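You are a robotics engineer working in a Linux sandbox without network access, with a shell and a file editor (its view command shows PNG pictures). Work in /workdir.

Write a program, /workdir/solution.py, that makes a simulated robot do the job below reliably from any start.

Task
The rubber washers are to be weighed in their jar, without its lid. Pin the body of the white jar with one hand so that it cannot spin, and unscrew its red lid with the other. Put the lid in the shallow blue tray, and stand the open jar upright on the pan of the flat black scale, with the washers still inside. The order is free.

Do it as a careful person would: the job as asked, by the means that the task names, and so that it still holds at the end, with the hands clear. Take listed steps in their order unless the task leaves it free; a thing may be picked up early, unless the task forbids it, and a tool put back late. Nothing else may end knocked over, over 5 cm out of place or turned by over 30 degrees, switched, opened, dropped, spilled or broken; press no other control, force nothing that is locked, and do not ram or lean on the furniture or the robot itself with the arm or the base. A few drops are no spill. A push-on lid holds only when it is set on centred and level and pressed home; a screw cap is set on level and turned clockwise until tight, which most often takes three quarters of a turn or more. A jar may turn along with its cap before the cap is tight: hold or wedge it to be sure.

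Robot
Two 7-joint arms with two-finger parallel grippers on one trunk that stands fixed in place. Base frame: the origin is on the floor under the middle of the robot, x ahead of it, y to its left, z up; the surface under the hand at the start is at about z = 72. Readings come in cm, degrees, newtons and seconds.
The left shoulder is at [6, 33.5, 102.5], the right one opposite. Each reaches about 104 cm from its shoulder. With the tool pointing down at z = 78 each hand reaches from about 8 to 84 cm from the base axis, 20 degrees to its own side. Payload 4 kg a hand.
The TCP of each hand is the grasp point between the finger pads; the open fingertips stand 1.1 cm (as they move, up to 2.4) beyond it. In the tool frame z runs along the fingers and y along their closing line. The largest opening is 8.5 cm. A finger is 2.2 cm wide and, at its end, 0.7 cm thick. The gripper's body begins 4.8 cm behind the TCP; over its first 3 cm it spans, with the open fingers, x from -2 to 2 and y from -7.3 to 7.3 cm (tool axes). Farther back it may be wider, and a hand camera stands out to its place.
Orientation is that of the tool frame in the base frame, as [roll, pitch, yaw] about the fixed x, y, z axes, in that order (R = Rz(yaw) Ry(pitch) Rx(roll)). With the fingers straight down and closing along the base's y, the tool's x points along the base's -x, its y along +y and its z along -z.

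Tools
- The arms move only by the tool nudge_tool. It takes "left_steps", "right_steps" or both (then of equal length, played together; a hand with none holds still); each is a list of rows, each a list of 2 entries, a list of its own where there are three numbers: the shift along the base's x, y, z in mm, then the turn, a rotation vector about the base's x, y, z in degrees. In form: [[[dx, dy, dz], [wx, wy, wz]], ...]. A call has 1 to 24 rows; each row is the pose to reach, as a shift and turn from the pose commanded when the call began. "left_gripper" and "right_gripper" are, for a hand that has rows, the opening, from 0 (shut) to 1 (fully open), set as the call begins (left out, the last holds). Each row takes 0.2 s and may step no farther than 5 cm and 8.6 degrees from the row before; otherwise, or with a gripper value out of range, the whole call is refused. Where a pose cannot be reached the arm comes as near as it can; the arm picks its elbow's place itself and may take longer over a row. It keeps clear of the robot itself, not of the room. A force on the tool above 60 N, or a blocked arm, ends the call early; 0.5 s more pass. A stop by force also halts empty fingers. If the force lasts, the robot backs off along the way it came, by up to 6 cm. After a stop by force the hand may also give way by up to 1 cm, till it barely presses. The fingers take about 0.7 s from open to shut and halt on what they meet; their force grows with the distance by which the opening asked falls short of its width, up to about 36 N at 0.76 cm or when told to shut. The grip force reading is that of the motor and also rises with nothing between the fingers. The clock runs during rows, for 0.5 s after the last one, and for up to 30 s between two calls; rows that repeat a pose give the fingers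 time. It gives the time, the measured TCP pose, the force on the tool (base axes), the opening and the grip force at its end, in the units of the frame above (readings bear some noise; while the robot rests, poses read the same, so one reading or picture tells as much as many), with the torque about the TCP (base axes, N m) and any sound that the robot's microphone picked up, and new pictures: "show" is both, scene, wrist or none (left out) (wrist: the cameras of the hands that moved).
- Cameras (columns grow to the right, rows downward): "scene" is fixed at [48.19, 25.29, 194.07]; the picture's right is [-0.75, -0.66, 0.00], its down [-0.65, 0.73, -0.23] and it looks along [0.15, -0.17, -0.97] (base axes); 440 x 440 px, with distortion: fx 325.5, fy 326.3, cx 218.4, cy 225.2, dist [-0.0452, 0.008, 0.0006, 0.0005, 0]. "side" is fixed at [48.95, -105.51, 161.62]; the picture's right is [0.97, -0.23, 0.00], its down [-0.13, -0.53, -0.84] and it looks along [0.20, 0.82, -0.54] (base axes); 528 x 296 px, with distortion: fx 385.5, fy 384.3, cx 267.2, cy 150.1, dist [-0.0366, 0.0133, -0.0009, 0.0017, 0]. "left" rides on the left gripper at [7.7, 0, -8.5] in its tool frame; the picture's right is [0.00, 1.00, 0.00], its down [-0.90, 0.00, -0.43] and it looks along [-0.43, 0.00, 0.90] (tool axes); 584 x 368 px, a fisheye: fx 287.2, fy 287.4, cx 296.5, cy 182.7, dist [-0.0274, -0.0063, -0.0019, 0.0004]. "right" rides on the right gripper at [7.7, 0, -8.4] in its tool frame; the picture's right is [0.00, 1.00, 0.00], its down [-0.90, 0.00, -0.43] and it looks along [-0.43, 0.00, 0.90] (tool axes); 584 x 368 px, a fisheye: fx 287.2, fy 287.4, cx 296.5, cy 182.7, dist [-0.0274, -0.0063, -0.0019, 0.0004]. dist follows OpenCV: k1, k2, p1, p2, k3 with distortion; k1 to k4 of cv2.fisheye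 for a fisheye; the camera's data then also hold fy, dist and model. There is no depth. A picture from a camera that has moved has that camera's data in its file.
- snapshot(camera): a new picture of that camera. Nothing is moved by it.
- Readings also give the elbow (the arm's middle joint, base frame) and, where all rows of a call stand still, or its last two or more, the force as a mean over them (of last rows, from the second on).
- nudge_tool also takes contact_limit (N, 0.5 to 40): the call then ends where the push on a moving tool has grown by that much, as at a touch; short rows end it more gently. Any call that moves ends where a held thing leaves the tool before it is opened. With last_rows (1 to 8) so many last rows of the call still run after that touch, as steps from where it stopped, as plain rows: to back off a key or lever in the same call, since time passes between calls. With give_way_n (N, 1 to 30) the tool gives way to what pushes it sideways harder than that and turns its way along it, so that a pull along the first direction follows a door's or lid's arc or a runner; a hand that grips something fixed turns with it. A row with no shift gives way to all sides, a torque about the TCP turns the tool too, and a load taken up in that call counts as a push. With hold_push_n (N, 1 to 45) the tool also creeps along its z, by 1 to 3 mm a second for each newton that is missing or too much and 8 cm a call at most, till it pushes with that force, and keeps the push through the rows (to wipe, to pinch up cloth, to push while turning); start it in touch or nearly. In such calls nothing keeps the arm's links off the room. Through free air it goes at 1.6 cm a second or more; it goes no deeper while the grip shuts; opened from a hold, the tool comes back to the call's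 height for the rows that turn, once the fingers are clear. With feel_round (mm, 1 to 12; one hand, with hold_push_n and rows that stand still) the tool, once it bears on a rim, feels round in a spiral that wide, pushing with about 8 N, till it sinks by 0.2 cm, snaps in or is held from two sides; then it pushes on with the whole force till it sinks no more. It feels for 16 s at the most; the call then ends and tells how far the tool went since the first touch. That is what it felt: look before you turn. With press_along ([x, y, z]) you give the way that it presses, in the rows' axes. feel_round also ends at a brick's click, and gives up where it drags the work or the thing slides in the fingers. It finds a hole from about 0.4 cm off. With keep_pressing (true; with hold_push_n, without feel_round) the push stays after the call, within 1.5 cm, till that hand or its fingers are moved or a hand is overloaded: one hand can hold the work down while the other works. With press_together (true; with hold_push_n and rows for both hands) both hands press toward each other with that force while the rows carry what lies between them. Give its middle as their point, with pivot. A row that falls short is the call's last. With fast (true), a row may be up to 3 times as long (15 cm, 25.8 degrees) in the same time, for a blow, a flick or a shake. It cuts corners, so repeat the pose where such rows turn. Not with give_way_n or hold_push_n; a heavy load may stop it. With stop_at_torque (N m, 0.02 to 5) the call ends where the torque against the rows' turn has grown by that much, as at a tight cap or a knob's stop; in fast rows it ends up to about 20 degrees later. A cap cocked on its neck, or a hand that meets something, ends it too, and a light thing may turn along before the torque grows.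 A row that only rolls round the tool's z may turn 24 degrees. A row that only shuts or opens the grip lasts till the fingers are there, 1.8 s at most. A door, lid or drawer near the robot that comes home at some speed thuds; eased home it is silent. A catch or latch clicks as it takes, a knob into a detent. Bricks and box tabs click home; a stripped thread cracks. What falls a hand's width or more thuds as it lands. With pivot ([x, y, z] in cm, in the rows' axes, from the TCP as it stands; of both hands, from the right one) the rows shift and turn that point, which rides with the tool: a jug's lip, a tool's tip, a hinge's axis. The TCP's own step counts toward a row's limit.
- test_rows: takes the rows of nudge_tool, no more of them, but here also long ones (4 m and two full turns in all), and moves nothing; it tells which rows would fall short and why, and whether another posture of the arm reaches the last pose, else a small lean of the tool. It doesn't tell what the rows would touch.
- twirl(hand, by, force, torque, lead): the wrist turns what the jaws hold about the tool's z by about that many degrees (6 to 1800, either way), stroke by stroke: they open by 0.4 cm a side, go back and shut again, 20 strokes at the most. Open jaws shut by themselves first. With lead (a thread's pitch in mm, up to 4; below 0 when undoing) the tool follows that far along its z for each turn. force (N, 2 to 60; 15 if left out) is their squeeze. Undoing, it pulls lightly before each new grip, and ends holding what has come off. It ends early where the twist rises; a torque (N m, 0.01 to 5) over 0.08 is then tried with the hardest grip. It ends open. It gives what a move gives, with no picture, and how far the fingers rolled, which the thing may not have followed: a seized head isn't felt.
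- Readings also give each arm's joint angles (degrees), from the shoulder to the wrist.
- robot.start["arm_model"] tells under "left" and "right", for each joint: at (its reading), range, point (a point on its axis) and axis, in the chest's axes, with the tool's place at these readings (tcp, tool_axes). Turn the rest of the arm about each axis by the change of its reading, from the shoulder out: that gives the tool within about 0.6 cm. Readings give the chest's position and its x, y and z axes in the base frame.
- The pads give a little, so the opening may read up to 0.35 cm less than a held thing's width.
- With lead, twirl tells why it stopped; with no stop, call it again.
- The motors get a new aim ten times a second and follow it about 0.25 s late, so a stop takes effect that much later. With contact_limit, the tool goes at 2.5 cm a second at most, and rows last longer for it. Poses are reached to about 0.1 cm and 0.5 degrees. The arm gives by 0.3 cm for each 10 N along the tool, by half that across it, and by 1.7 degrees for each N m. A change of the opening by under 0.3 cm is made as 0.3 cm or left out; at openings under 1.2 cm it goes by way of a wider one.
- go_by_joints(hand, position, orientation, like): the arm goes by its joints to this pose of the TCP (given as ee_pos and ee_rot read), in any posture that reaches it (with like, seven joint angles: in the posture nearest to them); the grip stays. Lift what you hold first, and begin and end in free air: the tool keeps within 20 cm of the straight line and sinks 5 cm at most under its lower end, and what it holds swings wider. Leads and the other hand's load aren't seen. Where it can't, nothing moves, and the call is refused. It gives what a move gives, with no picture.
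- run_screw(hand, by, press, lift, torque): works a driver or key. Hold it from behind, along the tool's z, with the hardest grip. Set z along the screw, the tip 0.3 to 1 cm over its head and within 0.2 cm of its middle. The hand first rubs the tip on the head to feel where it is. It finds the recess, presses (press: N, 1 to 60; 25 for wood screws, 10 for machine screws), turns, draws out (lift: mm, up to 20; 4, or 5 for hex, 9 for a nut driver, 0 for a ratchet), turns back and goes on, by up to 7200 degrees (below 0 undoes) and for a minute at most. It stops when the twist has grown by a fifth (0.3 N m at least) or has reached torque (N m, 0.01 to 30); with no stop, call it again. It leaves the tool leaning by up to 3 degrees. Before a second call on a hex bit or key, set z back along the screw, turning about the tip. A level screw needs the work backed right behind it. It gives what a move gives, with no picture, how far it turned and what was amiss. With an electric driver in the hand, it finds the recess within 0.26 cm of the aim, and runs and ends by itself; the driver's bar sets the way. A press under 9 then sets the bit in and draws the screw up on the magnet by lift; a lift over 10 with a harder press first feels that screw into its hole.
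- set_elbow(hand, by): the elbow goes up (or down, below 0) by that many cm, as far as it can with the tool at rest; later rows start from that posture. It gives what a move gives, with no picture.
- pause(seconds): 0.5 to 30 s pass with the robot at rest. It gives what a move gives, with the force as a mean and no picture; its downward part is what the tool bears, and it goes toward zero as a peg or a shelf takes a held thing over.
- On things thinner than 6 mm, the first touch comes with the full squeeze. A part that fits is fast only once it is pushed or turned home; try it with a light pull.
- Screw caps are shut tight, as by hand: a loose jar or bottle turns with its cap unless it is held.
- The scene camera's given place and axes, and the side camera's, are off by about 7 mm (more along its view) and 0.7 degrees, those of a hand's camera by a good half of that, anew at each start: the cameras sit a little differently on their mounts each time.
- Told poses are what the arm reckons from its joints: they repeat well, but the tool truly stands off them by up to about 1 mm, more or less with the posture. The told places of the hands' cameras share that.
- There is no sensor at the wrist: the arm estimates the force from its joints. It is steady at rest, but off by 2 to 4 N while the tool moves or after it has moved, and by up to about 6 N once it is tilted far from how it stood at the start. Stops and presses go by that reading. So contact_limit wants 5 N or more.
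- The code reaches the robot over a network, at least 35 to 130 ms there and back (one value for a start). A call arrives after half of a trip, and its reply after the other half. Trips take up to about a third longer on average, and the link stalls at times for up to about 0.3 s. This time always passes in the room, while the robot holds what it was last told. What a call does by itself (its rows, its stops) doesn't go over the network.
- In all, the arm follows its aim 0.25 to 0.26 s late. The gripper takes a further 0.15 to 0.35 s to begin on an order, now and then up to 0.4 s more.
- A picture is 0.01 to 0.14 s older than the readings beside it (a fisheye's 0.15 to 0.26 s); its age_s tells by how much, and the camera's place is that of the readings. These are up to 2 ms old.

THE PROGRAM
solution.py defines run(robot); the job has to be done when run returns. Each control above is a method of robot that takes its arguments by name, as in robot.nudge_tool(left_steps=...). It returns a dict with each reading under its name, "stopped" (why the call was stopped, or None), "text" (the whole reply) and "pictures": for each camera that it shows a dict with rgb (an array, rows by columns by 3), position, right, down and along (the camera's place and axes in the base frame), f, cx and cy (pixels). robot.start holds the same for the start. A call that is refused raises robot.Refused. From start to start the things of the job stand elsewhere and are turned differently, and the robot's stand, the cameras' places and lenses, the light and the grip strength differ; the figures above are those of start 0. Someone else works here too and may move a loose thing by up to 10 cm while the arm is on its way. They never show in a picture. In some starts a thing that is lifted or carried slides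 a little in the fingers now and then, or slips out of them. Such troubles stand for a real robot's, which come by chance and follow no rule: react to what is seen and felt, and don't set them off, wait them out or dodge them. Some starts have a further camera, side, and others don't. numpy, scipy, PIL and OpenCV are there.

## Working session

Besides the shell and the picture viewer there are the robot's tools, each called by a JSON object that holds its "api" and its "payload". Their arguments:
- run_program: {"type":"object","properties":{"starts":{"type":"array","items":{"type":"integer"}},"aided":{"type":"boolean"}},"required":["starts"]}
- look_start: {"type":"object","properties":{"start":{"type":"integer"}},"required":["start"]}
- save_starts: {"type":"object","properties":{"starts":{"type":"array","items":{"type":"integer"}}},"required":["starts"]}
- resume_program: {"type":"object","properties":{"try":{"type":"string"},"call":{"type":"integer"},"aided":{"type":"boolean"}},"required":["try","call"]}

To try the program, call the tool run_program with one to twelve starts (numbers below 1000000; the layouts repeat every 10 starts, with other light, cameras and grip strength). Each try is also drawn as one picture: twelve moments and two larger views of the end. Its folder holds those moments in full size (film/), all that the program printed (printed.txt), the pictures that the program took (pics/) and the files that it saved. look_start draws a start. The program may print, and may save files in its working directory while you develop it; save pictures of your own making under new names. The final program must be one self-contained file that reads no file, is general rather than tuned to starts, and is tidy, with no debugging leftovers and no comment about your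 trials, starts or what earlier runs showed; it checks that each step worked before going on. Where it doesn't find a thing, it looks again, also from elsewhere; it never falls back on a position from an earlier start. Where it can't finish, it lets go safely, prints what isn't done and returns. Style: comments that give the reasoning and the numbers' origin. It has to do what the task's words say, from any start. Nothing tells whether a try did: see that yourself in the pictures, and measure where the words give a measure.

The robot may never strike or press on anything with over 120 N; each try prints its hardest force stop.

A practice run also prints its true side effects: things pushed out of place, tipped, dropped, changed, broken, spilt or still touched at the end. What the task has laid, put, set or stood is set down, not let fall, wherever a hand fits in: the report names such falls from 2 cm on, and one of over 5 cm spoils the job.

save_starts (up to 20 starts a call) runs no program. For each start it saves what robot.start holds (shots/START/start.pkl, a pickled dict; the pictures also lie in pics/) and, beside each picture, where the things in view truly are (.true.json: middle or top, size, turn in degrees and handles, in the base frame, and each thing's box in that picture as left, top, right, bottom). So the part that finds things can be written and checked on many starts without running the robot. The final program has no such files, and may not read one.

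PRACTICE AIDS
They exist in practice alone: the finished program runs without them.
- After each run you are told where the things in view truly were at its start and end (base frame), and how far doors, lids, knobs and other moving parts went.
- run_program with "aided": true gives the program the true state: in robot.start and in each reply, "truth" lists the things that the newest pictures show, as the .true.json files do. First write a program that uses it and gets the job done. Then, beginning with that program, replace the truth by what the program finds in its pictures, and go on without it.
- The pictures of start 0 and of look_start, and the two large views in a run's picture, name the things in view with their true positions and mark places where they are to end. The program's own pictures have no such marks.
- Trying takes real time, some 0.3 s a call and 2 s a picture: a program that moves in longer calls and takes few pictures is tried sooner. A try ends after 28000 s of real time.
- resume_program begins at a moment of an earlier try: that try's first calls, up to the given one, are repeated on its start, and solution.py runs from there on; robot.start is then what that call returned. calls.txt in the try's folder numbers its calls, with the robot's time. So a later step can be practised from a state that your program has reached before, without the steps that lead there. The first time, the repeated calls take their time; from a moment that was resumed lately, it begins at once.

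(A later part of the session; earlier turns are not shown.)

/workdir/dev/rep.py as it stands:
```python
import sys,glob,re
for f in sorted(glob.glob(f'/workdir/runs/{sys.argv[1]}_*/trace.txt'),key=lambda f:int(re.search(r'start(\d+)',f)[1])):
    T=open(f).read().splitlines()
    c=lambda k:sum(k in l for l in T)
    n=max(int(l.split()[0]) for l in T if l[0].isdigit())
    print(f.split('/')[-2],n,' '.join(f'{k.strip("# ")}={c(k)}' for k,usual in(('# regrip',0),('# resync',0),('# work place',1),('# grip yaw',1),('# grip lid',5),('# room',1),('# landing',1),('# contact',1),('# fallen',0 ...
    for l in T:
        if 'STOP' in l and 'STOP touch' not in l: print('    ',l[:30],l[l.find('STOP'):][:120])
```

{"api": "run_program", "payload": {"starts": [20,21,22,23,24,25], "aided": true}}

```text
start 20: the program ran to its end; ended at 251 s after 164 calls; force stops 0; side effects: none; picture: runs/016_start20/film.png
truly, at the start (base frame, cm): washer jar middle [69.0, 0.0, 76.0], turned -70.0 degrees; washer jar lid middle [69.0, 0.0, 79.5], turned -70.0 degrees; stock tray middle [68.4, 41.7, 73.7], turned 50.0 degrees; kitchen scale pan top [85.8, -31.0, 83.8], turned -90.0 degrees; brass tap middle [54.3, -20.2, 73.4], turned -91.0 degrees; brass tap handle middle [58.4, -20.1, 73.0], turned to 0.0 degrees (shut 0.0, open 90.0); round-knob tap handle middle [53.5, 34.6, 73.7], turned to 0.0 degrees (shut 0.0, open 90.0); tee-handled tap handle middle [62.5, 28.0, 73.5], turned to 0.0 degrees (shut 0.0, open 90.0); round-knob tap middle [56.7, 37.5, 73.7], turned 132.0 degrees; tee-handled tap middle [66.4, 29.2, 73.8], turned 105.0 degrees
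truly, at the end (base frame, cm): washer jar middle [85.8, -31.0, 87.8], turned -97.0 degrees; washer jar lid middle [71.4, 51.7, 73.1], turned -86.0 degrees; stock tray middle [68.4, 41.7, 73.7], turned 50.0 degrees; kitchen scale pan top [85.8, -31.0, 83.8], turned -90.0 degrees; brass tap handle middle [58.4, -20.1, 73.0], turned to 0.0 degrees (shut 0.0, open 90.0); brass tap middle [54.3, -20.2, 73.4], turned -91.0 degrees; kitchen scale tare button middle [75.4, -36.5, 83.9], slid to -0.0 (shut 0.0, open 0.2); kitchen scale middle [84.0, -31.0, 82.9], turned -90.0 degrees; wooden footstool middle [85.8, -31.5, 77.0], turned -55.0 degrees; round-knob tap middle [56.7, 37.5, 73.7], turned 132.0 degrees; round-knob tap handle middle [53.5, 34.6, 73.7], turned to 0.0 degrees (shut 0.0, open 90.0); ball valve middle [63.0, 44.9, 74.1], turned 141.0 degrees; ball valve handle middle [61.1, 42.6, 73.3], turned to -0.0 degrees (shut 0.0, open 90.0); white cement pack middle [93.8, -10.5, 75.0]; tee-handled tap handle middle [62.5, 28.0, 73.5], turned to 0.0 degrees (shut 0.0, open 90.0); black-lever tap handle middle [68.9, 37.8, 73.2], turned to 0.0 degrees (shut 0.0, open 90.0)
truly, parts that move: brass tap handle turns from 0 (shut) to 90 (open) degrees: 0 at the start, 0 to 0 on the way, 0 at the end; round-knob tap handle turns from 0 (shut) to 90 (open) degrees: 0 at the start, 0 to 0 on the way, 0 at the end; tee-handled tap handle turns from 0 (shut) to 90 (open) degrees: 0 at the start, 0 to 0 on the way, 0 at the end; ball valve handle turns from 0 (shut) to 90 (open) degrees: 0 at the start, 0 to 0 on the way, -0 at the end; black-lever tap handle turns from 0 (shut) to 90 (open) degrees: 0 at the start, 0 to 0 on the way, 0 at the end; kitchen scale tare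 button slides from 0 (shut) to 2 (open) mm: -0 at the start, -0 to -0 on the way, -0 at the end
The lid lies in the tray, and the open jar stands on the scale.

start 21: the program ran to its end; ended at 369 s after 268 calls; force stops 0; side effects: washer jar lid was let fall 3 cm into its place; picture: runs/016_start21/film.png
truly, at the start (base frame, cm): washer jar middle [59.0, 5.0, 76.0], turned -70.0 degrees; washer jar lid middle [59.0, 5.0, 79.5], turned -70.0 degrees; stock tray middle [57.5, 50.0, 73.7], turned 89.0 degrees; kitchen scale pan top [75.8, -26.0, 83.8], turned -90.0 degrees; kitchen scale tare button middle [65.4, -31.5, 83.9], slid to -0.0 (shut 0.0, open 0.2); brass tap handle middle [48.4, -15.1, 73.0], turned to 0.0 degrees (shut 0.0, open 90.0); brass tap middle [44.3, -15.2, 73.4], turned -91.0 degrees; kitchen scale middle [74.0, -26.0, 82.9], turned -90.0 degrees; wooden footstool middle [75.8, -26.5, 77.0], turned -55.0 degrees; round-knob tap handle middle [50.5, 35.1, 73.7], turned to 0.0 degrees (shut 0.0, open 90.0); round-knob tap middle [51.1, 39.4, 73.7], turned 171.0 degrees
truly, at the end (base frame, cm): washer jar middle [75.7, -25.5, 87.8], turned -134.0 degrees; washer jar lid middle [59.7, 34.3, 76.0], turned -148.0 degrees; stock tray middle [57.5, 50.0, 73.7], turned 89.0 degrees; kitchen scale pan top [75.8, -26.0, 83.8], turned -90.0 degrees; brass tap handle middle [48.4, -15.1, 73.0], turned to 0.0 degrees (shut 0.0, open 90.0); tee-handled tap handle middle [61.6, 35.7, 73.5], turned to 0.0 degrees (shut 0.0, open 90.0); tee-handled tap middle [63.9, 39.1, 73.8], turned 144.0 degrees; brass tap middle [44.3, -15.2, 73.4], turned -91.0 degrees; round-knob tap handle middle [50.5, 35.1, 73.7],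 turned to 0.0 degrees (shut 0.0, open 90.0); round-knob tap middle [51.1, 39.4, 73.7], turned 171.0 degrees; kitchen scale tare button middle [65.4, -31.5, 83.9], slid to -0.0 (shut 0.0, open 0.2); black-lever tap handle middle [60.3, 47.3, 73.2], turned to 0.0 degrees (shut 0.0, open 90.0); kitchen scale middle [74.0, -26.0, 82.9], turned -90.0 degrees; rubber washer middle [74.3, -27.4, 84.3], turned -115.0 degrees; ball valve handle middle [51.3, 46.0, 73.3], turned to 0.0 degrees (shut 0.0, open 90.0); black-lever tap middle [63.9, 50.3, 73.6], turned 153.0 degrees
truly, parts that move: kitchen scale tare button slides from 0 (shut) to 2 (open) mm: -0 at the start, -0 to -0 on the way, -0 at the end; brass tap handle turns from 0 (shut) to 90 (open) degrees: 0 at the start, 0 to 0 on the way, 0 at the end; round-knob tap handle turns from 0 (shut) to 90 (open) degrees: 0 at the start, 0 to 0 on the way, 0 at the end; ball valve handle turns from 0 (shut) to 90 (open) degrees: 0 at the start, 0 to 0 on the way, 0 at the end; black-lever tap handle turns from 0 (shut) to 90 (open) degrees: 0 at the start, 0 to 0 on the way, 0 at the end; tee-handled tap handle turns from 0 (shut) to 90 (open) degrees: 0 at the start, 0 to 0 on the way, 0 at the end
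Stopped, as the lid could not be picked up again. Not done: the lid in the tray.

start 22: the program ran to its end; ended at 540 s after 401 calls; force stops 0; side effects: washer jar lid was let fall 4 cm into its place; picture: runs/016_start22/film.png
truly, at the start (base frame, cm): washer jar middle [64.0, -5.0, 76.0], turned -70.0 degrees; washer jar lid middle [64.0, -5.0, 79.5], turned -70.0 degrees; stock tray middle [55.5, 22.8, 73.7], turned 170.0 degrees; kitchen scale pan top [80.8, -36.0, 83.8], turned -90.0 degrees; brass tap middle [49.3, -25.2, 73.4], turned -91.0 degrees; brass tap handle middle [53.4, -25.1, 73.0], turned to 0.0 degrees (shut 0.0, open 90.0); kitchen scale tare button middle [70.4, -41.5, 83.9], slid to -0.0 (shut 0.0, open 0.2); ball valve middle [55.4, 16.5, 74.1], turned -99.0 degrees; ball valve handle middle [58.4, 16.0, 73.3], turned to 0.0 degrees (shut 0.0, open 90.0); kitchen scale middle [79.0, -36.0, 82.9], turned -90.0 degrees; black-lever tap handle middle [58.6, 25.1, 73.2], turned to 0.0 degrees (shut 0.0, open 90.0); black-lever tap middle [56.2, 29.1, 73.6], turned -127.0 degrees; round-knob tap middle [64.9, 14.7, 73.7], turned -108.0 degrees
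truly, at the end (base frame, cm): washer jar middle [80.8, -36.0, 87.8], turned -96.0 degrees; washer jar lid middle [62.6, 12.7, 74.6], turned -131.0 degrees; stock tray middle [55.5, 22.8, 73.7], turned 170.0 degrees; kitchen scale pan top [80.8, -36.0, 83.8], turned -90.0 degrees; round-knob tap middle [65.1, 14.6, 73.7], turned -107.0 degrees; ball valve middle [55.4, 16.5, 74.1], turned -99.0 degrees; ball valve handle middle [58.3, 16.0, 73.3], turned to -0.0 degrees (shut 0.0, open 90.0); round-knob tap handle middle [69.3, 13.5, 73.7], turned to 0.0 degrees (shut 0.0, open 90.0); brass tap handle middle [53.4, -25.1, 73.0], turned to 0.0 degrees (shut 0.0, open 90.0); brass tap middle [49.3, -25.2, 73.4], turned -91.0 degrees; rubber washer middle [79.0, -35.9, 84.3], turned -96.0 degrees; kitchen scale tare button middle [70.4, -41.5, 83.9], slid to -0.0 (shut 0.0, open 0.2); black-lever tap handle middle [58.6, 25.1, 73.2], turned to 0.0 degrees (shut 0.0, open 90.0); kitchen scale middle [79.0, -36.0, 82.9], turned -90.0 degrees; tee-handled tap handle middle [70.3, 24.5, 73.5], turned to 0.0 degrees (shut 0.0, open 90.0); tee-handled tap middle [67.3, 27.3, 73.8], turned -135.0 degrees
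truly, parts that move: brass tap handle turns from 0 (shut) to 90 (open) degrees: 0 at the start, 0 to 0 on the way, 0 at the end; kitchen scale tare button slides from 0 (shut) to 2 (open) mm: -0 at the start, -0 to -0 on the way, -0 at the end; ball valve handle turns from 0 (shut) to 90 (open) degrees: 0 at the start, 0 to 0 on the way, -0 at the end; black-lever tap handle turns from 0 (shut) to 90 (open) degrees: 0 at the start, 0 to 0 on the way, 0 at the end; tee-handled tap handle turns from 0 (shut) to 90 (open) degrees: 0 at the start, 0 to 0 on the way, 0 at the end; round-knob tap handle turns from 0 (shut) to 90 (open) degrees: 0 at the start, 0 to 0 on the way, 0 at the end
Stopped, as the lid could not be picked up again. Not done: the lid in the tray.

start 23: the program ran to its end; ended at 263 s after 170 calls; force stops 0; side effects: none; picture: runs/016_start23/film.png
truly, at the start (base frame, cm): washer jar middle [69.0, -5.0, 76.0], turned -70.0 degrees; washer jar lid middle [69.0, -5.0, 79.5], turned -70.0 degrees; stock tray middle [77.5, 24.5, 73.7], turned 175.0 degrees; kitchen scale pan top [85.8, -36.0, 83.8], turned -90.0 degrees; brass tap middle [54.3, -25.2, 73.4], turned -91.0 degrees; brass tap handle middle [58.4, -25.1, 73.0], turned to 0.0 degrees (shut 0.0, open 90.0); kitchen scale tare button middle [75.4, -41.5, 83.9], slid to -0.0 (shut 0.0, open 0.2); kitchen scale middle [84.0, -36.0, 82.9], turned -90.0 degrees
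truly, at the end (base frame, cm): washer jar middle [85.9, -36.0, 87.8], turned -139.0 degrees; washer jar lid middle [67.8, 21.1, 73.1], turned 69.0 degrees; stock tray middle [77.5, 24.5, 73.7], turned 175.0 degrees; kitchen scale pan top [85.8, -36.0, 83.8], turned -90.0 degrees; brass tap handle middle [58.4, -25.1, 73.0], turned to 0.0 degrees (shut 0.0, open 90.0); brass tap middle [54.3, -25.2, 73.4], turned -91.0 degrees; rubber washer middle [84.6, -34.7, 84.3], turned -139.0 degrees; kitchen scale tare button middle [75.4, -41.5, 83.9], slid to -0.0 (shut 0.0, open 0.2); kitchen scale middle [84.0, -36.0, 82.9], turned -90.0 degrees; rubber washer middle [84.6, -37.2, 84.3], turned -137.0 degrees; rubber washer middle [87.2, -34.6, 84.3], turned -136.0 degrees; rubber washer middle [87.2, -37.2, 84.3], turned -138.0 degrees; wooden footstool middle [85.8, -36.5, 77.0], turned -55.0 degrees; white cement pack middle [93.8, -15.5, 75.0]; ball valve middle [78.0, 18.2, 74.1], turned -94.0 degrees; black-lever tap middle [77.7, 30.9, 73.6], turned -122.0 degrees
truly, parts that move: brass tap handle turns from 0 (shut) to 90 (open) degrees: 0 at the start, 0 to 0 on the way, 0 at the end; kitchen scale tare button slides from 0 (shut) to 2 (open) mm: -0 at the start, -0 to -0 on the way, -0 at the end; black-lever tap handle turns from 0 (shut) to 90 (open) degrees: 0 at the start, 0 to 0 on the way, 0 at the end; ball valve handle turns from 0 (shut) to 90 (open) degrees: 0 at the start, 0 to 0 on the way, 0 at the end; round-knob tap handle turns from 0 (shut) to 90 (open) degrees: 0 at the start, 0 to 0 on the way, 0 at the end; tee-handled tap handle turns from 0 (shut) to 90 (open) degrees: 0 at the start, 0 to 0 on the way, 0 at the end
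The lid lies in the tray, and the open jar stands on the scale.

start 24: the program ran to its end; ended at 247 s after 205 calls; force stops 0; side effects: none; picture: runs/016_start24/film.png
truly, at the start (base frame, cm): washer jar middle [64.0, 0.0, 76.0], turned -70.0 degrees; washer jar lid middle [64.0, 0.0, 79.5], turned -70.0 degrees; stock tray middle [69.7, 30.4, 73.7], turned -91.0 degrees; kitchen scale pan top [80.8, -31.0, 83.8], turned -90.0 degrees; brass tap middle [49.3, -20.2, 73.4], turned -91.0 degrees; brass tap handle middle [53.4, -20.1, 73.0], turned to 0.0 degrees (shut 0.0, open 90.0); black-lever tap middle [63.3, 30.1, 73.6], turned -28.0 degrees; kitchen scale tare button middle [70.4, -36.5, 83.9], slid to -0.0 (shut 0.0, open 0.2); black-lever tap handle middle [66.9, 33.1, 73.2], turned to 0.0 degrees (shut 0.0, open 90.0)
truly, at the end (base frame, cm): washer jar middle [53.8, -2.4, 76.3], turned -69.0 degrees; washer jar lid middle [62.8, 7.7, 72.8], turned 82.0 degrees; stock tray middle [69.7, 30.4, 73.7], turned -91.0 degrees; kitchen scale pan top [80.8, -31.0, 83.8], turned -90.0 degrees; brass tap middle [49.3, -20.2, 73.4], turned -91.0 degrees; brass tap handle middle [53.4, -20.1, 73.0], turned to 0.0 degrees (shut 0.0, open 90.0); rubber washer middle [55.2, -1.6, 72.7], turned -69.0 degrees; kitchen scale tare button middle [70.4, -36.5, 83.9], slid to -0.0 (shut 0.0, open 0.2); kitchen scale middle [79.0, -31.0, 82.9], turned -90.0 degrees; wooden footstool middle [80.8, -31.5, 77.0], turned -55.0 degrees; white cement pack middle [88.8, -10.5, 75.0]; black-lever tap middle [63.3, 30.1, 73.6], turned -28.0 degrees
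truly, parts that move: brass tap handle turns from 0 (shut) to 90 (open) degrees: 0 at the start, 0 to 0 on the way, 0 at the end; kitchen scale tare button slides from 0 (shut) to 2 (open) mm: -0 at the start, -0 to -0 on the way, -0 at the end; black-lever tap handle turns from 0 (shut) to 90 (open) degrees: 0 at the start, 0 to 0 on the way, 0 at the end; tee-handled tap handle turns from 0 (shut) to 90 (open) degrees: 0 at the start, 0 to 0 on the way, 0 at the end; ball valve handle turns from 0 (shut) to 90 (open) degrees: 0 at the start, 0 to 0 on the way, 0 at the end; round-knob tap handle turns from 0 (shut) to 90 (open) degrees: 0 at the start, 0 to 0 on the way, 0 at the end
Stopped, as the lid does not come off. Not done: the lid in the tray and the open jar on the scale.

start 25: the program ran to its end; ended at 289 s after 201 calls; force stops 0; side effects: none; picture: runs/016_start25/film.png
truly, at the start (base frame, cm): washer jar middle [64.0, 0.0, 76.0], turned -70.0 degrees; washer jar lid middle [64.0, 0.0, 79.5], turned -70.0 degrees; stock tray middle [63.2, 40.2, 73.7], turned -113.0 degrees; kitchen scale pan top [80.8, -31.0, 83.8], turned -90.0 degrees; black-lever tap middle [57.2, 42.3, 73.6], turned -49.0 degrees; black-lever tap handle middle [61.6, 43.7, 73.2], turned to 0.0 degrees (shut 0.0, open 90.0); ball valve middle [69.4, 38.7, 74.1], turned -22.0 degrees; brass tap middle [49.3, -20.2, 73.4], turned -91.0 degrees; brass tap handle middle [53.4, -20.1, 73.0], turned to 0.0 degrees (shut 0.0, open 90.0); ball valve handle middle [70.5, 41.5, 73.3], turned to 0.0 degrees (shut 0.0, open 90.0); tee-handled tap middle [61.4, 52.7, 73.8], turned -58.0 degrees; kitchen scale tare button middle [70.4, -36.5, 83.9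], slid to -0.0 (shut 0.0, open 0.2); tee-handled tap handle middle [64.8, 55.0, 73.5], turned to 0.0 degrees (shut 0.0, open 90.0)
truly, at the end (base frame, cm): washer jar middle [80.3, -30.8, 87.8], turned -127.0 degrees; washer jar lid middle [63.7, 30.1, 73.1], turned -178.0 degrees; stock tray middle [63.2, 40.2, 73.7], turned -113.0 degrees; kitchen scale pan top [80.8, -31.0, 83.8], turned -90.0 degrees; brass tap handle middle [53.4, -20.1, 73.0], turned to 0.0 degrees (shut 0.0, open 90.0); brass tap middle [49.3, -20.2, 73.4], turned -91.0 degrees; kitchen scale tare button middle [70.4, -36.5, 83.9], slid to -0.0 (shut 0.0, open 0.2); kitchen scale middle [79.0, -31.0, 82.9], turned -90.0 degrees; rubber washer middle [79.2, -32.3, 84.3], turned -127.0 degrees; rubber washer middle [81.8, -31.8, 84.3], turned -127.0 degrees; wooden footstool middle [80.8, -31.5, 77.0], turned -55.0 degrees; black-lever tap middle [57.2, 42.3, 73.6], turned -49.0 degrees; white cement pack middle [88.8, -10.5, 75.0]; black-lever tap handle middle [61.6, 43.7, 73.2], turned to 0.0 degrees (shut 0.0, open 90.0); tee-handled tap middle [61.4, 52.7, 73.8], turned -58.0 degrees; ball valve middle [69.4, 38.7, 74.1], turned -22.0 degrees
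truly, parts that move: black-lever tap handle turns from 0 (shut) to 90 (open) degrees: 0 at the start, 0 to 0 on the way, 0 at the end; brass tap handle turns from 0 (shut) to 90 (open) degrees: 0 at the start, 0 to 0 on the way, 0 at the end; ball valve handle turns from 0 (shut) to 90 (open) degrees: 0 at the start, 0 to 0 on the way, 0 at the end; kitchen scale tare button slides from 0 (shut) to 2 (open) mm: -0 at the start, -0 to -0 on the way, -0 at the end; tee-handled tap handle turns from 0 (shut) to 90 (open) degrees: 0 at the start, 0 to 0 on the way, 0 at the end; round-knob tap handle turns from 0 (shut) to 90 (open) degrees: 0 at the start, 0 to 0 on the way, 0 at the end
The lid lies in the tray, and the open jar stands on the scale.
```

```bash
cd /workdir/dev; python3 rep.py 016 | cut -c1-200; f(){ cut -c1-${3:-125} ../runs/016_start$1/trace.txt | sed -n "$2" | grep -v "EXTRA\|# mount"; }; echo == 24; f 24 '/^7[0-9] /,/^13[0-9] /p' | head -75
```

```text
016_start20 160 grip yaw=2 grip lid=6 fallen=1 ['True [0.06, -0.36, 8.07]', 'True [-0.01, -0.24, 8.12]'] OK
016_start21 268 resync=1 grip yaw=2 grip lid=13 landing=0 fallen=8 EXTRA=2 ['True [-0.03, 0.15, 7.98]', 'True [-0.0, 0.1, 7.97]', 'True [-0.0, 0.13, 7.97]', 'True [-0.0, 0.14, 7.99]', 'True [-0.02, 0.
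016_start22 401 regrip=5 resync=1 work place=8 grip yaw=7 grip lid=13 landing=0 fallen=8 EXTRA=2 ['True [-0.06, -0.12, 8.15]', 'True [-0.05, -0.29, 8.18]', 'True [-0.08, -0.2, 8.18]', 'True [-0.06, -0
016_start23 166 grip yaw=2 grip lid=6 fallen=1 ['True [0.01, -0.16, 8.15]', 'True [0.02, -0.05, 8.14]'] OK
016_start24 205 grip yaw=2 grip lid=20 landing=0 contact=0 EXTRA=0 [] Stopped, as the lid does not come off. Not done: the lid in the tray and the open jar on the scale.
016_start25 197 regrip=1 work place=3 grip yaw=3 grip lid=6 contact=2 fallen=1 ['True [-2.02, 3.95, 7.97]', 'True [-0.38, -0.19, 7.94]', 'True [-0.4, -0.14, 7.96]'] OK
== 24
71 104.0 l 6 [54.01, -1.9, 80.74] [179.7, 25.0, 25.0] F [-0.7, -0.7, 1.8] w 8.51 0 q [25, 64, -3, 50, -17, 83, -47] 
72 105.9 l 1 [54.02, -1.92, 80.76] [179.8, 24.9, 25.0] F [-1.4, 0.3, 2.5] w 8.05 38 q [25, 64, -3, 50, -17, 83, -47] 
73 108.4 l 10 [54.02, -1.83, 80.85] [179.9, 24.8, 95.1] F [-1.4, -0.9, 1.3] w 8.05 39 q [28, 46, 5, 91, -43, 38, -87] 
      TRUE washer jar [54.0, -1.9, 76.3] -65.0 0
      TRUE washer jar lid [54.0, -1.9, 80.1] -145.0 0
74 109.4 l 2 [54.04, -1.88, 81.44] [179.9, 24.9, 95.0] F [0.1, -1.2, 0.2] w 8.05 39 q [28, 45, 5, 91, -42, 39, -88] 
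      TRUE washer jar lid [54.1, -1.9, 80.7] -145.0 0
  # pull 0.01
76 111.4 l 2 [54.02, -1.91, 80.85] [179.9, 24.9, 95.1] F [0.3, -0.6, 0.3] w 8.05 38 q [28, 46, 5, 91, -43, 38, -87] 
      TRUE washer jar lid [54.1, -1.9, 80.1] -145.0 0
77 112.3 l 1 [54.01, -1.91, 80.82] [179.9, 24.9, 95.1] F [-0.4, 0.3, 2.5] w 8.51 0 q [28, 46, 5, 91, -43, 38, -87] 
78 113.5 l 3 [54.03, -1.92, 83.3] [179.9, 24.9, 95.0] F [0.0, -1.1, 1.7] w 8.51 0 q [29, 43, 6, 90, -41, 41, -89] 
79 115.0 l 5 [54.03, -1.91, 82.98] [179.8, 24.8, 59.7] F [-0.9, 0.2, 1.0] w 8.51 0 q [24, 52, 1, 71, -29, 63, -68] 
  # grip lid [54.05, -1.89, 80.89] 0.93 0.65
82 118.1 l 7 [54.03, -1.91, 80.15] [179.9, 24.8, 59.9] F [-0.9, -0.8, 1.5] w 8.51 0 q [24, 54, 0, 72, -29, 60, -67] 
83 119.8 l 1 [54.04, -1.91, 80.21] [179.8, 24.8, 59.9] F [-0.4, -1.2, 1.6] w 7.88 39 q [24, 54, 0, 72, -29, 60, -67] 
      TRUE washer jar [54.0, -2.0, 76.3] -66.0 1
      TRUE washer jar lid [54.0, -2.0, 80.1] -145.0 1
84 120.9 l 2 [54.06, -1.91, 80.84] [179.9, 25.0, 59.9] F [-0.1, -0.4, 0.7] w 7.88 38 q [24, 54, 0, 72, -29, 61, -67] 
      TRUE washer jar lid [54.1, -2.0, 80.7] -145.0 1
      TRUE washer jar [54.0, -2.0, 76.3] -66.0 0
  # pull 0.00
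86 124.3 l 9 [54.04, -1.88, 83.22] [180.0, 25.1, 59.9] F [-1.1, -0.3, 0.5] w 7.88 38 q [24, 52, 1, 71, -29, 63, -68] 
      TRUE washer jar [54.0, -2.0, 76.3] -66.0 1
      TRUE washer jar lid [54.1, -1.9, 83.1] -145.0 1
  # pull 0.00
88 126.2 l 1 [54.35, -1.32, 83.16] [180.0, 25.2, 59.9] F [2.0, -0.6, 1.6] w 7.88 38 q [23, 52, 1, 71, -29, 64, -68] 
      TRUE washer jar lid [54.4, -1.4, 83.0] -145.0 1
89 127.3 l 1 [54.36, -1.33, 83.26] [180.0, 25.2, 59.9] F [1.7, -0.1, 1.7] w 8.51 0 q [23, 52, 1, 71, -29, 64, -68] 
      TRUE washer jar lid [54.5, -1.1, 80.6] -148.0 19
90 129.5 l 8 [59.87, 8.21, 83.22] [-179.9, 25.3, 59.9] F [-0.9, 0.7, 0.4] w 8.51 0 q [13, 55, 2, 64, -27, 71, -61] 
91 130.2 l 1 [59.87, 8.22, 83.24] [-180.0, 25.2, 59.9] F [-1.0, 1.0, 0.2] w 8.51 0 q [13, 55, 2, 64, -27, 71, -61] 
92 131.0 l 1 [59.87, 8.22, 83.24] [-180.0, 25.2, 59.9] F [-1.1, 0.9, 0.3] w 8.51 0 q [13, 55, 2, 64, -27, 71, -61] 
93 132.1 l 3 [59.89, 8.24, 92.14] [180.0, 25.0, 60.0] F [0.4, -0.1, 2.2] w 8.51 0 q [14, 50, 2, 58, -26, 82, -66] 
94 133.1 l 2 [57.24, 3.49, 92.69] [-179.9, 25.0, 60.0] F [-1.1, 0.3, 1.1] w 8.51 0 q [18, 47, 2, 62, -26, 78, -70] 
  # lid [54.75, -0.6, 81.5] 0.91 0.82
97 135.8 l 5 [54.72, -0.64, 83.67] [179.9, 25.2, 24.8] F [-0.4, 0.3, 2.1] w 8.51 0 q [24, 62, -3, 47, -17, 87, -47] 
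  # grip lid [54.64, -1.08, 81.13] 0.25 0
100 138.2 l 3 [54.69, -0.64, 92.15] [179.9, 25.1, 25.0] F [-1.3, -1.1, 0.5] w 8.51 0 q [24, 58, -3, 40, -17, 98, -50] 
101 139.8 l 5 [57.22, 3.52, 92.65] [179.8, 25.1, 60.0] F [-0.2, 0.6, 0.5] w 8.51 0 q [18, 47, 2, 62, -26, 78, -70] 
  # lid [54.63, -0.89, 81.57] 0.91 0.83
104 142.5 l 5 [54.6, -0.92, 83.81] [179.8, 25.2, 24.9] F [-1.4, -0.5, 1.3] w 8.51 0 q [24, 62, -3, 47, -16, 87, -47] 
  # grip lid [54.65, -1.0, 81.43] 0.22 0
107 144.9 l 3 [54.6, -0.94, 92.13] [179.9, 25.1, 25.1] F [-0.1, -0.9, 0.4] w 8.51 0 q [24, 58, -3, 40, -17, 97, -51] 
108 146.6 l 5 [57.19, 3.5, 92.7] [-179.9, 25.2, 60.2] F [-2.1, -0.4, -0.2] w 8.51 0 q [18, 47, 1, 62, -26, 78, -70] 
  # lid [54.62, -0.92, 81.57] 0.91 0.83
111 149.4 l 5 [54.63, -0.99, 83.83] [179.9, 24.9, 24.8] F [0.2, 0.0, 1.6] w 8.51 0 q [24, 62, -4, 47, -16, 87, -48] 
  # grip lid [54.66, -1.0, 81.39] 0.21 0
114 151.8 l 3 [54.62, -0.93, 92.11] [179.9, 24.9, 25.0] F [0.0, -1.2, 0.9] w 8.51 0 q [24, 58, -4, 41, -16, 97, -51] 
115 154.1 l 5 [57.23, 3.44, 92.69] [-179.9, 25.2, 60.1] F [-0.9, -0.2, -0.1] w 8.51 0 q [18, 47, 1, 62, -26, 78, -70] 
  # lid [54.63, -0.9, 81.58] 0.91 0.88
118 157.6 l 5 [54.62, -0.88, 83.77] [179.9, 25.2, 24.9] F [0.3, 0.7, 1.5] w 8.51 0 q [24, 62, -4, 47, -16, 87, -48] 
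  # grip lid [54.63, -0.98, 81.5] 0.21 0
121 160.0 l 3 [54.64, -0.96, 92.2] [179.9, 25.2, 24.9] F [-0.8, 1.1, 0.4] w 8.51 0 q [24, 58, -4, 40, -16, 98, -51] 
122 162.3 l 5 [57.21, 3.33, 92.65] [-180.0, 24.7, 59.9] F [0.1, -0.4, 1.7] w 8.51 0 q [18, 47, 1, 62, -25, 78, -70] 
  # lid [54.65, -0.91, 81.61] 0.91 0.93
125 165.4 l 5 [54.66, -1.01, 83.79] [179.9, 25.1, 24.9] F [-0.5, 1.1, 1.4] w 8.51 0 q [24, 62, -4, 47, -16, 87, -48] 
  # grip lid [54.69, -1.0, 81.41] 0.19 0
128 167.7 l 3 [54.64, -0.97, 92.12] [179.8, 25.0, 25.0] F [-0.7, 1.0, 1.5] w 8.51 0 q [24, 58, -4, 40, -16, 97, -51] 
129 169.3 l 5 [57.19, 3.43, 92.62] [179.7, 25.2, 59.9] F [1.4, -0.4, 1.3] w 8.51 0 q [17, 47, 0, 62, -25, 77, -70] 
  # lid [54.66, -0.89, 81.54] 0.91 0.83
132 172.1 l 5 [54.71, -0.99, 83.78] [179.8, 25.1, 24.7] F [-0.8, -1.2, 0.3] w 8.51 0 q [23, 62, -4, 47, -15, 87, -48] 
```

```bash
cd /workdir/dev; for i in 21 22; do echo == $i; cut -c1-130 ../runs/016_start$i/trace.txt | sed -n '/# on pan/,$p' | grep -v "EXTRA\|# mount\|# rim\|# scale\|# on pan" | head -42; done
```

```text
== 21
  # lid [60.05, 34.2, 76.83] 0.98 1.00
132 208.7 l 9 [59.99, 34.18, 94.12] [-179.5, 25.2, 10.3] F [0.5, 0.7, 0.1] w 8.51 0 q [-7, 59, -14, 36, 7, 111, -12] 
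133 209.7 l 2 [60.06, 34.24, 88.85] [-179.5, 25.2, 10.3] F [1.5, 0.2, 1.2] w 8.51 0 q [-7, 61, -14, 42, 7, 103, -12] 
  # lid [59.8, 34.45, 76.85] 0.97 0.93
  # fallen [59.8, 34.46, 76.85] [-0.01, 0.13, 0.99] 7.69
136 212.4 l 2 [59.77, 34.51, 85.89] [-179.5, 25.1, 10.3] F [-0.5, -0.2, 1.5] w 8.51 0 q [-8, 62, -14, 46, 7, 98, -12] 
137 213.6 l 3 [59.76, 34.5, 79.11] [-179.5, 25.1, 10.3] F [1.2, -0.9, 0.8] w 8.51 0 q [-8, 66, -13, 49, 8, 91, -12] 
  # grip lid [59.86, 34.44, 77.06] 0.28 -0.10
140 215.7 l 1 [59.74, 34.49, 79.1] [-179.6, 25.1, 10.3] F [1.1, -0.8, 0.6] w 8.51 0 q [-8, 66, -13, 49, 8, 91, -12] 
141 217.3 l 5 [59.76, 34.48, 92.17] [-179.6, 25.0, 10.3] F [0.5, -0.3, 1.4] w 8.51 0 q [-8, 59, -15, 40, 8, 107, -12] 
142 219.7 l 9 [44.58, 45.87, 108.5] [-179.9, -25.1, 18.2] F [0.8, -1.5, -2.7] w 8.51 0 q [-32, -4, -12, 108, -2, 50, 2] 
145 221.7 r 1 [53.95, -9.93, 98.21] [179.7, -68.1, 6.6] F [3.1, -3.7, 4.0] w 8.51 0 q [8, 39, -52, 136, 128, 79, -146] 
  # lid [60.04, 34.22, 76.68] 0.98 1.00
150 229.1 l 9 [60.06, 34.23, 94.1] [-179.5, 24.9, 10.0] F [0.6, -0.1, 1.3] w 8.51 0 q [-7, 59, -14, 36, 8, 110, -12] 
151 230.1 l 2 [59.97, 34.2, 88.75] [-179.5, 25.0, 10.1] F [0.6, 1.3, 1.7] w 8.51 0 q [-7, 60, -14, 43, 8, 102, -12] 
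  # lid [59.76, 34.48, 76.87] 0.98 0.94
  # fallen [59.76, 34.49, 76.87] [-0.01, 0.13, 0.99] 7.55
154 232.5 l 1 [59.75, 34.48, 85.96] [-179.6, 24.9, 10.1] F [0.6, 0.0, 1.0] w 8.51 0 q [-8, 62, -16, 46, 9, 98, -13] 
155 233.7 l 3 [59.68, 34.47, 79.04] [-179.5, 25.0, 10.1] F [1.2, 0.4, 1.7] w 8.51 0 q [-8, 66, -15, 49, 10, 90, -13] 
  # grip lid [59.91, 34.49, 77.06] 0.33 -0.10
158 235.8 l 1 [59.68, 34.48, 79.06] [-179.5, 24.9, 10.1] F [1.1, 0.4, 1.8] w 8.51 0 q [-8, 66, -15, 50, 10, 90, -13] 
159 237.4 l 5 [59.75, 34.46, 92.25] [-179.6, 24.7, 10.1] F [0.3, -0.5, -0.3] w 8.51 0 q [-8, 59, -15, 40, 8, 106, -12] 
160 240.0 l 9 [44.59, 45.89, 108.58] [-179.9, -25.0, 18.2] F [1.3, -1.1, -2.6] w 8.51 0 q [-31, -4, -12, 108, -2, 51, 2] 
163 242.0 r 1 [53.92, -9.83, 98.23] [179.7, -68.1, 6.7] F [2.8, -3.4, 2.9] w 8.51 0 q [9, 39, -52, 136, 128, 79, -146] 
  # lid [60.12, 34.25, 76.64] 0.98 1.00
168 249.1 l 9 [60.06, 34.27, 94.17] [-179.4, 25.0, 0.2] F [1.6, 0.0, 1.4] w 8.51 0 q [-5, 59, -16, 36, 13, 111, -4] 
169 250.1 l 2 [60.05, 34.26, 88.63] [-179.4, 25.0, 0.3] F [1.8, -0.4, 1.9] w 8.51 0 q [-6, 61, -16, 42, 12, 103, -5] 
  # lid [59.77, 34.48, 76.86] 0.98 0.96
  # fallen [59.77, 34.49, 76.87] [-0.01, 0.13, 0.99] 7.76
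172 252.8 l 2 [59.74, 34.43, 85.93] [-179.8, 24.8, 9.9] F [0.5, -0.7, 1.6] w 8.51 0 q [-8, 62, -15, 46, 9, 98, -13] 
173 254.0 l 3 [59.74, 34.5, 79.12] [-179.7, 25.0, 9.9] F [-0.9, 0.5, 1.4] w 8.51 0 q [-8, 66, -14, 49, 9, 91, -12] 
  # grip lid [59.91, 34.47, 77.08] 0.33 -0.10
176 256.1 l 1 [59.71, 34.49, 79.08] [-179.7, 24.9, 10.0] F [-0.9, 0.2, 1.2] w 8.51 0 q [-8, 66, -14, 49, 9, 90, -12] 
177 257.6 l 5 [59.74, 34.5, 92.23] [-179.7, 24.8, 10.0] F [0.7, -0.3, 0.9] w 8.51 0 q [-8, 59, -16, 40, 9, 106, -13] 
178 260.2 l 9 [44.57, 45.86, 108.48] [-179.7, -25.0, 17.8] F [0.7, -1.0, -3.0] w 8.51 0 q [-33, -4, -13, 108, -2, 50, 3] 
181 262.1 r 1 [53.93, -9.95, 98.23] [179.7, -68.0, 6.7] F [3.9, -2.4, 4.4] w 8.51 0 q [8, 39, -52, 136, 128, 79, -146] 
  # lid [60.07, 34.23, 76.76] 0.98 1.00
186 269.2 l 9 [60.04, 34.25, 94.16] [-179.8, 25.0, 9.9] F [0.2, -0.3, 0.2] w 8.51 0 q [-8, 59, -17, 36, 9, 110, -13] 
187 270.2 l 2 [60.01, 34.22, 88.79] [-179.8, 25.0, 9.9] F [0.3, -0.5, 0.3] w 8.51 0 q [-8, 61, -17, 42, 9, 102, -13] 
  # lid [59.79, 34.48, 76.87] 0.98 0.93
  # fallen [59.79, 34.49, 76.87] [-0.01, 0.13, 0.99] 7.75
190 272.8 l 1 [59.78, 34.49, 85.98] [-179.9, 24.9, 9.9] F [-0.4, 0.1, 1.3] w 8.51 0 q [-9, 62, -16, 46, 10, 98, -13] 
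== 22
  # lid [62.72, 13.13, 75.6] 0.97 1.00
250 339.4 l 18 [62.71, 13.18, 94.26] [179.9, 25.2, 100.1] F [-0.1, -0.2, 0.6] w 8.53 0 q [-1, 40, -16, 76, -16, 58, -102] 
251 340.6 l 3 [62.74, 13.15, 87.61] [179.8, 25.2, 99.9] F [-0.5, -0.4, 0.8] w 8.53 0 q [-2, 44, -16, 80, -17, 49, -98] 
  # lid [62.39, 13.3, 75.39] 0.95 0.93
  # fallen [62.35, 13.32, 75.38] [-0.4, 0.03, 0.92] 23.35
254 346.1 l 16 [62.43, 13.32, 84.38] [-179.9, 2.2, -4.3] F [0.0, 0.1, 1.2] w 8.53 0 q [7, 54, -26, 64, 22, 68, -28] 
255 347.3 l 3 [62.36, 13.4, 77.62] [-179.9, 2.1, -4.1] F [0.9, 1.4, 1.2] w 8.53 0 q [8, 58, -24, 68, 23, 60, -29] 
  # grip lid [62.39, 13.35, 75.38] 0.99 -0.10
258 350.5 l 6 [62.37, 13.46, 76.05] [179.9, 2.1, -4.1] F [0.3, 0.5, 3.6] w 8.53 0 q [8, 60, -23, 68, 23, 58, -29] STOP touch
259 351.5 l 2 [62.38, 13.38, 77.55] [-179.9, 2.0, -4.1] F [0.7, -0.7, 1.1] w 8.53 0 q [8, 58, -24, 68, 22, 60, -29] 
260 352.3 l 1 [62.38, 13.37, 77.52] [-179.9, 2.1, -4.1] F [0.7, -0.7, 1.0] w 8.53 0 q [8, 58, -24, 68, 22, 60, -29] 
261 353.9 l 5 [62.33, 13.34, 92.13] [179.9, 1.8, -4.1] F [1.3, -0.8, 0.9] w 8.53 0 q [8, 49, -25, 59, 18, 78, -26] 
262 356.4 l 10 [42.29, 25.47, 107.97] [179.7, -25.0, -12.4] F [1.9, 0.5, 0.1] w 8.53 0 q [-22, -9, -27, 113, -9, 51, 11] 
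265 358.4 r 1 [61.47, -17.02, 98.21] [-180.0, -68.0, -1.9] F [1.5, -1.1, 0.0] w 8.53 0 q [13, 32, -26, 129, -46, -61, 26] 
  # lid [62.72, 13.1, 75.52] 0.97 1.00
270 366.7 l 18 [62.71, 13.2, 94.13] [-180.0, 25.3, 100.1] F [-1.6, -0.8, 0.7] w 8.53 0 q [-5, 41, -23, 76, -11, 57, -106] 
271 367.9 l 3 [62.76, 13.2, 87.45] [-180.0, 25.3, 100.1] F [-0.5, -1.2, 1.0] w 8.53 0 q [-6, 46, -23, 80, -10, 48, -104] 
  # lid [62.4, 13.3, 75.38] 0.95 0.90
  # fallen [62.35, 13.31, 75.35] [-0.4, 0.03, 0.92] 23.59
274 373.6 l 16 [62.36, 13.36, 84.34] [-179.8, 1.8, -4.0] F [0.3, 0.5, 0.9] w 8.53 0 q [4, 55, -33, 65, 28, 69, -32] 
275 375.0 l 3 [62.34, 13.36, 77.42] [179.8, 1.6, -4.0] F [-0.1, -1.2, 1.3] w 8.53 0 q [5, 60, -30, 68, 29, 61, -33] 
  # grip lid [62.41, 13.34, 75.38] 0.99 -0.10
278 378.0 l 6 [62.46, 13.53, 75.94] [179.2, 1.4, -4.2] F [-0.6, 0.0, 8.4] w 8.57 0 q [4, 61, -30, 69, 30, 59, -33] 
279 379.2 l 3 [62.36, 13.32, 77.55] [179.8, 1.6, -4.0] F [1.3, 0.5, 1.1] w 8.53 0 q [5, 60, -30, 68, 29, 61, -33] 
280 380.0 l 1 [62.36, 13.35, 77.51] [179.8, 1.7, -4.0] F [1.3, 0.6, 1.2] w 8.53 0 q [5, 60, -30, 68, 29, 61, -33] 
281 381.6 l 5 [62.33, 13.32, 92.12] [179.8, 1.6, -4.0] F [-0.6, -1.2, 1.3] w 8.53 0 q [5, 50, -34, 59, 25, 79, -30] 
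282 384.2 l 10 [42.29, 25.49, 108.0] [179.8, -25.3, -12.3] F [1.3, 0.1, 1.0] w 8.53 0 q [-27, -10, -31, 113, -11, 51, 13] 
285 386.1 r 1 [61.35, -16.94, 98.2] [180.0, -68.0, -1.4] F [2.2, -0.9, -0.5] w 8.53 0 q [13, 32, -26, 130, -45, -61, 26] 
  # lid [62.71, 13.1, 75.56] 0.96 1.00
290 394.6 l 18 [62.75, 13.25, 94.07] [-179.8, 25.5, 100.1] F [-0.3, -0.6, 0.8] w 8.53 0 q [-7, 42, -26, 75, -8, 57, -108] 
291 395.8 l 3 [62.7, 13.16, 87.49] [-179.9, 25.5, 100.0] F [0.8, -1.3, 2.0] w 8.53 0 q [-8, 47, -27, 80, -6, 48, -106] 
  # lid [62.39, 13.31, 75.42] 0.95 0.92
  # fallen [62.35, 13.32, 75.43] [-0.39, 0.02, 0.92] 23.29
294 401.3 l 16 [62.34, 13.44, 84.33] [-179.9, 2.0, -3.0] F [0.3, -0.7, 2.6] w 8.53 0 q [3, 56, -36, 65, 30, 70, -34] 
295 402.7 l 3 [62.32, 13.36, 77.53] [-179.9, 2.1, -2.9] F [0.8, -0.8, 0.8] w 8.53 0 q [4, 60, -33, 68, 32, 62, -36] 
  # grip lid [62.41, 13.35, 75.37] 1.00 -0.10
298 405.8 l 6 [62.33, 13.2, 76.44] [179.7, 2.1, -3.1] F [0.4, 1.6, 2.4] w 8.57 1 q [4, 62, -34, 68, 33, 62, -36] STOP touch
      TRUE washer jar lid [62.6, 13.0, 74.6] -132.0 23
299 406.8 l 2 [62.37, 13.36, 77.47] [179.9, 2.0, -3.0] F [1.5, -0.8, 0.5] w 8.53 0 q [3, 61, -34, 68, 32, 63, -36] 
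300 407.6 l 1 [62.35, 13.34, 77.48] [-180.0, 2.0, -3.1] F [1.5, -0.6, 0.4] w 8.53 0 q [4, 61, -34, 68, 33, 63, -36] 
301 409.2 l 5 [62.34, 13.33, 92.11] [179.9, 2.0, -3.1] F [-0.3, 0.0, 0.3] w 8.53 0 q [4, 51, -37, 58, 28, 80, -32] 
302 412.1 l 10 [42.29, 25.46, 107.89] [180.0, -24.9, -12.4] F [0.8, -0.7, -0.7] w 8.53 0 q [-37, -11, -39, 113, -14, 52, 16] 
```

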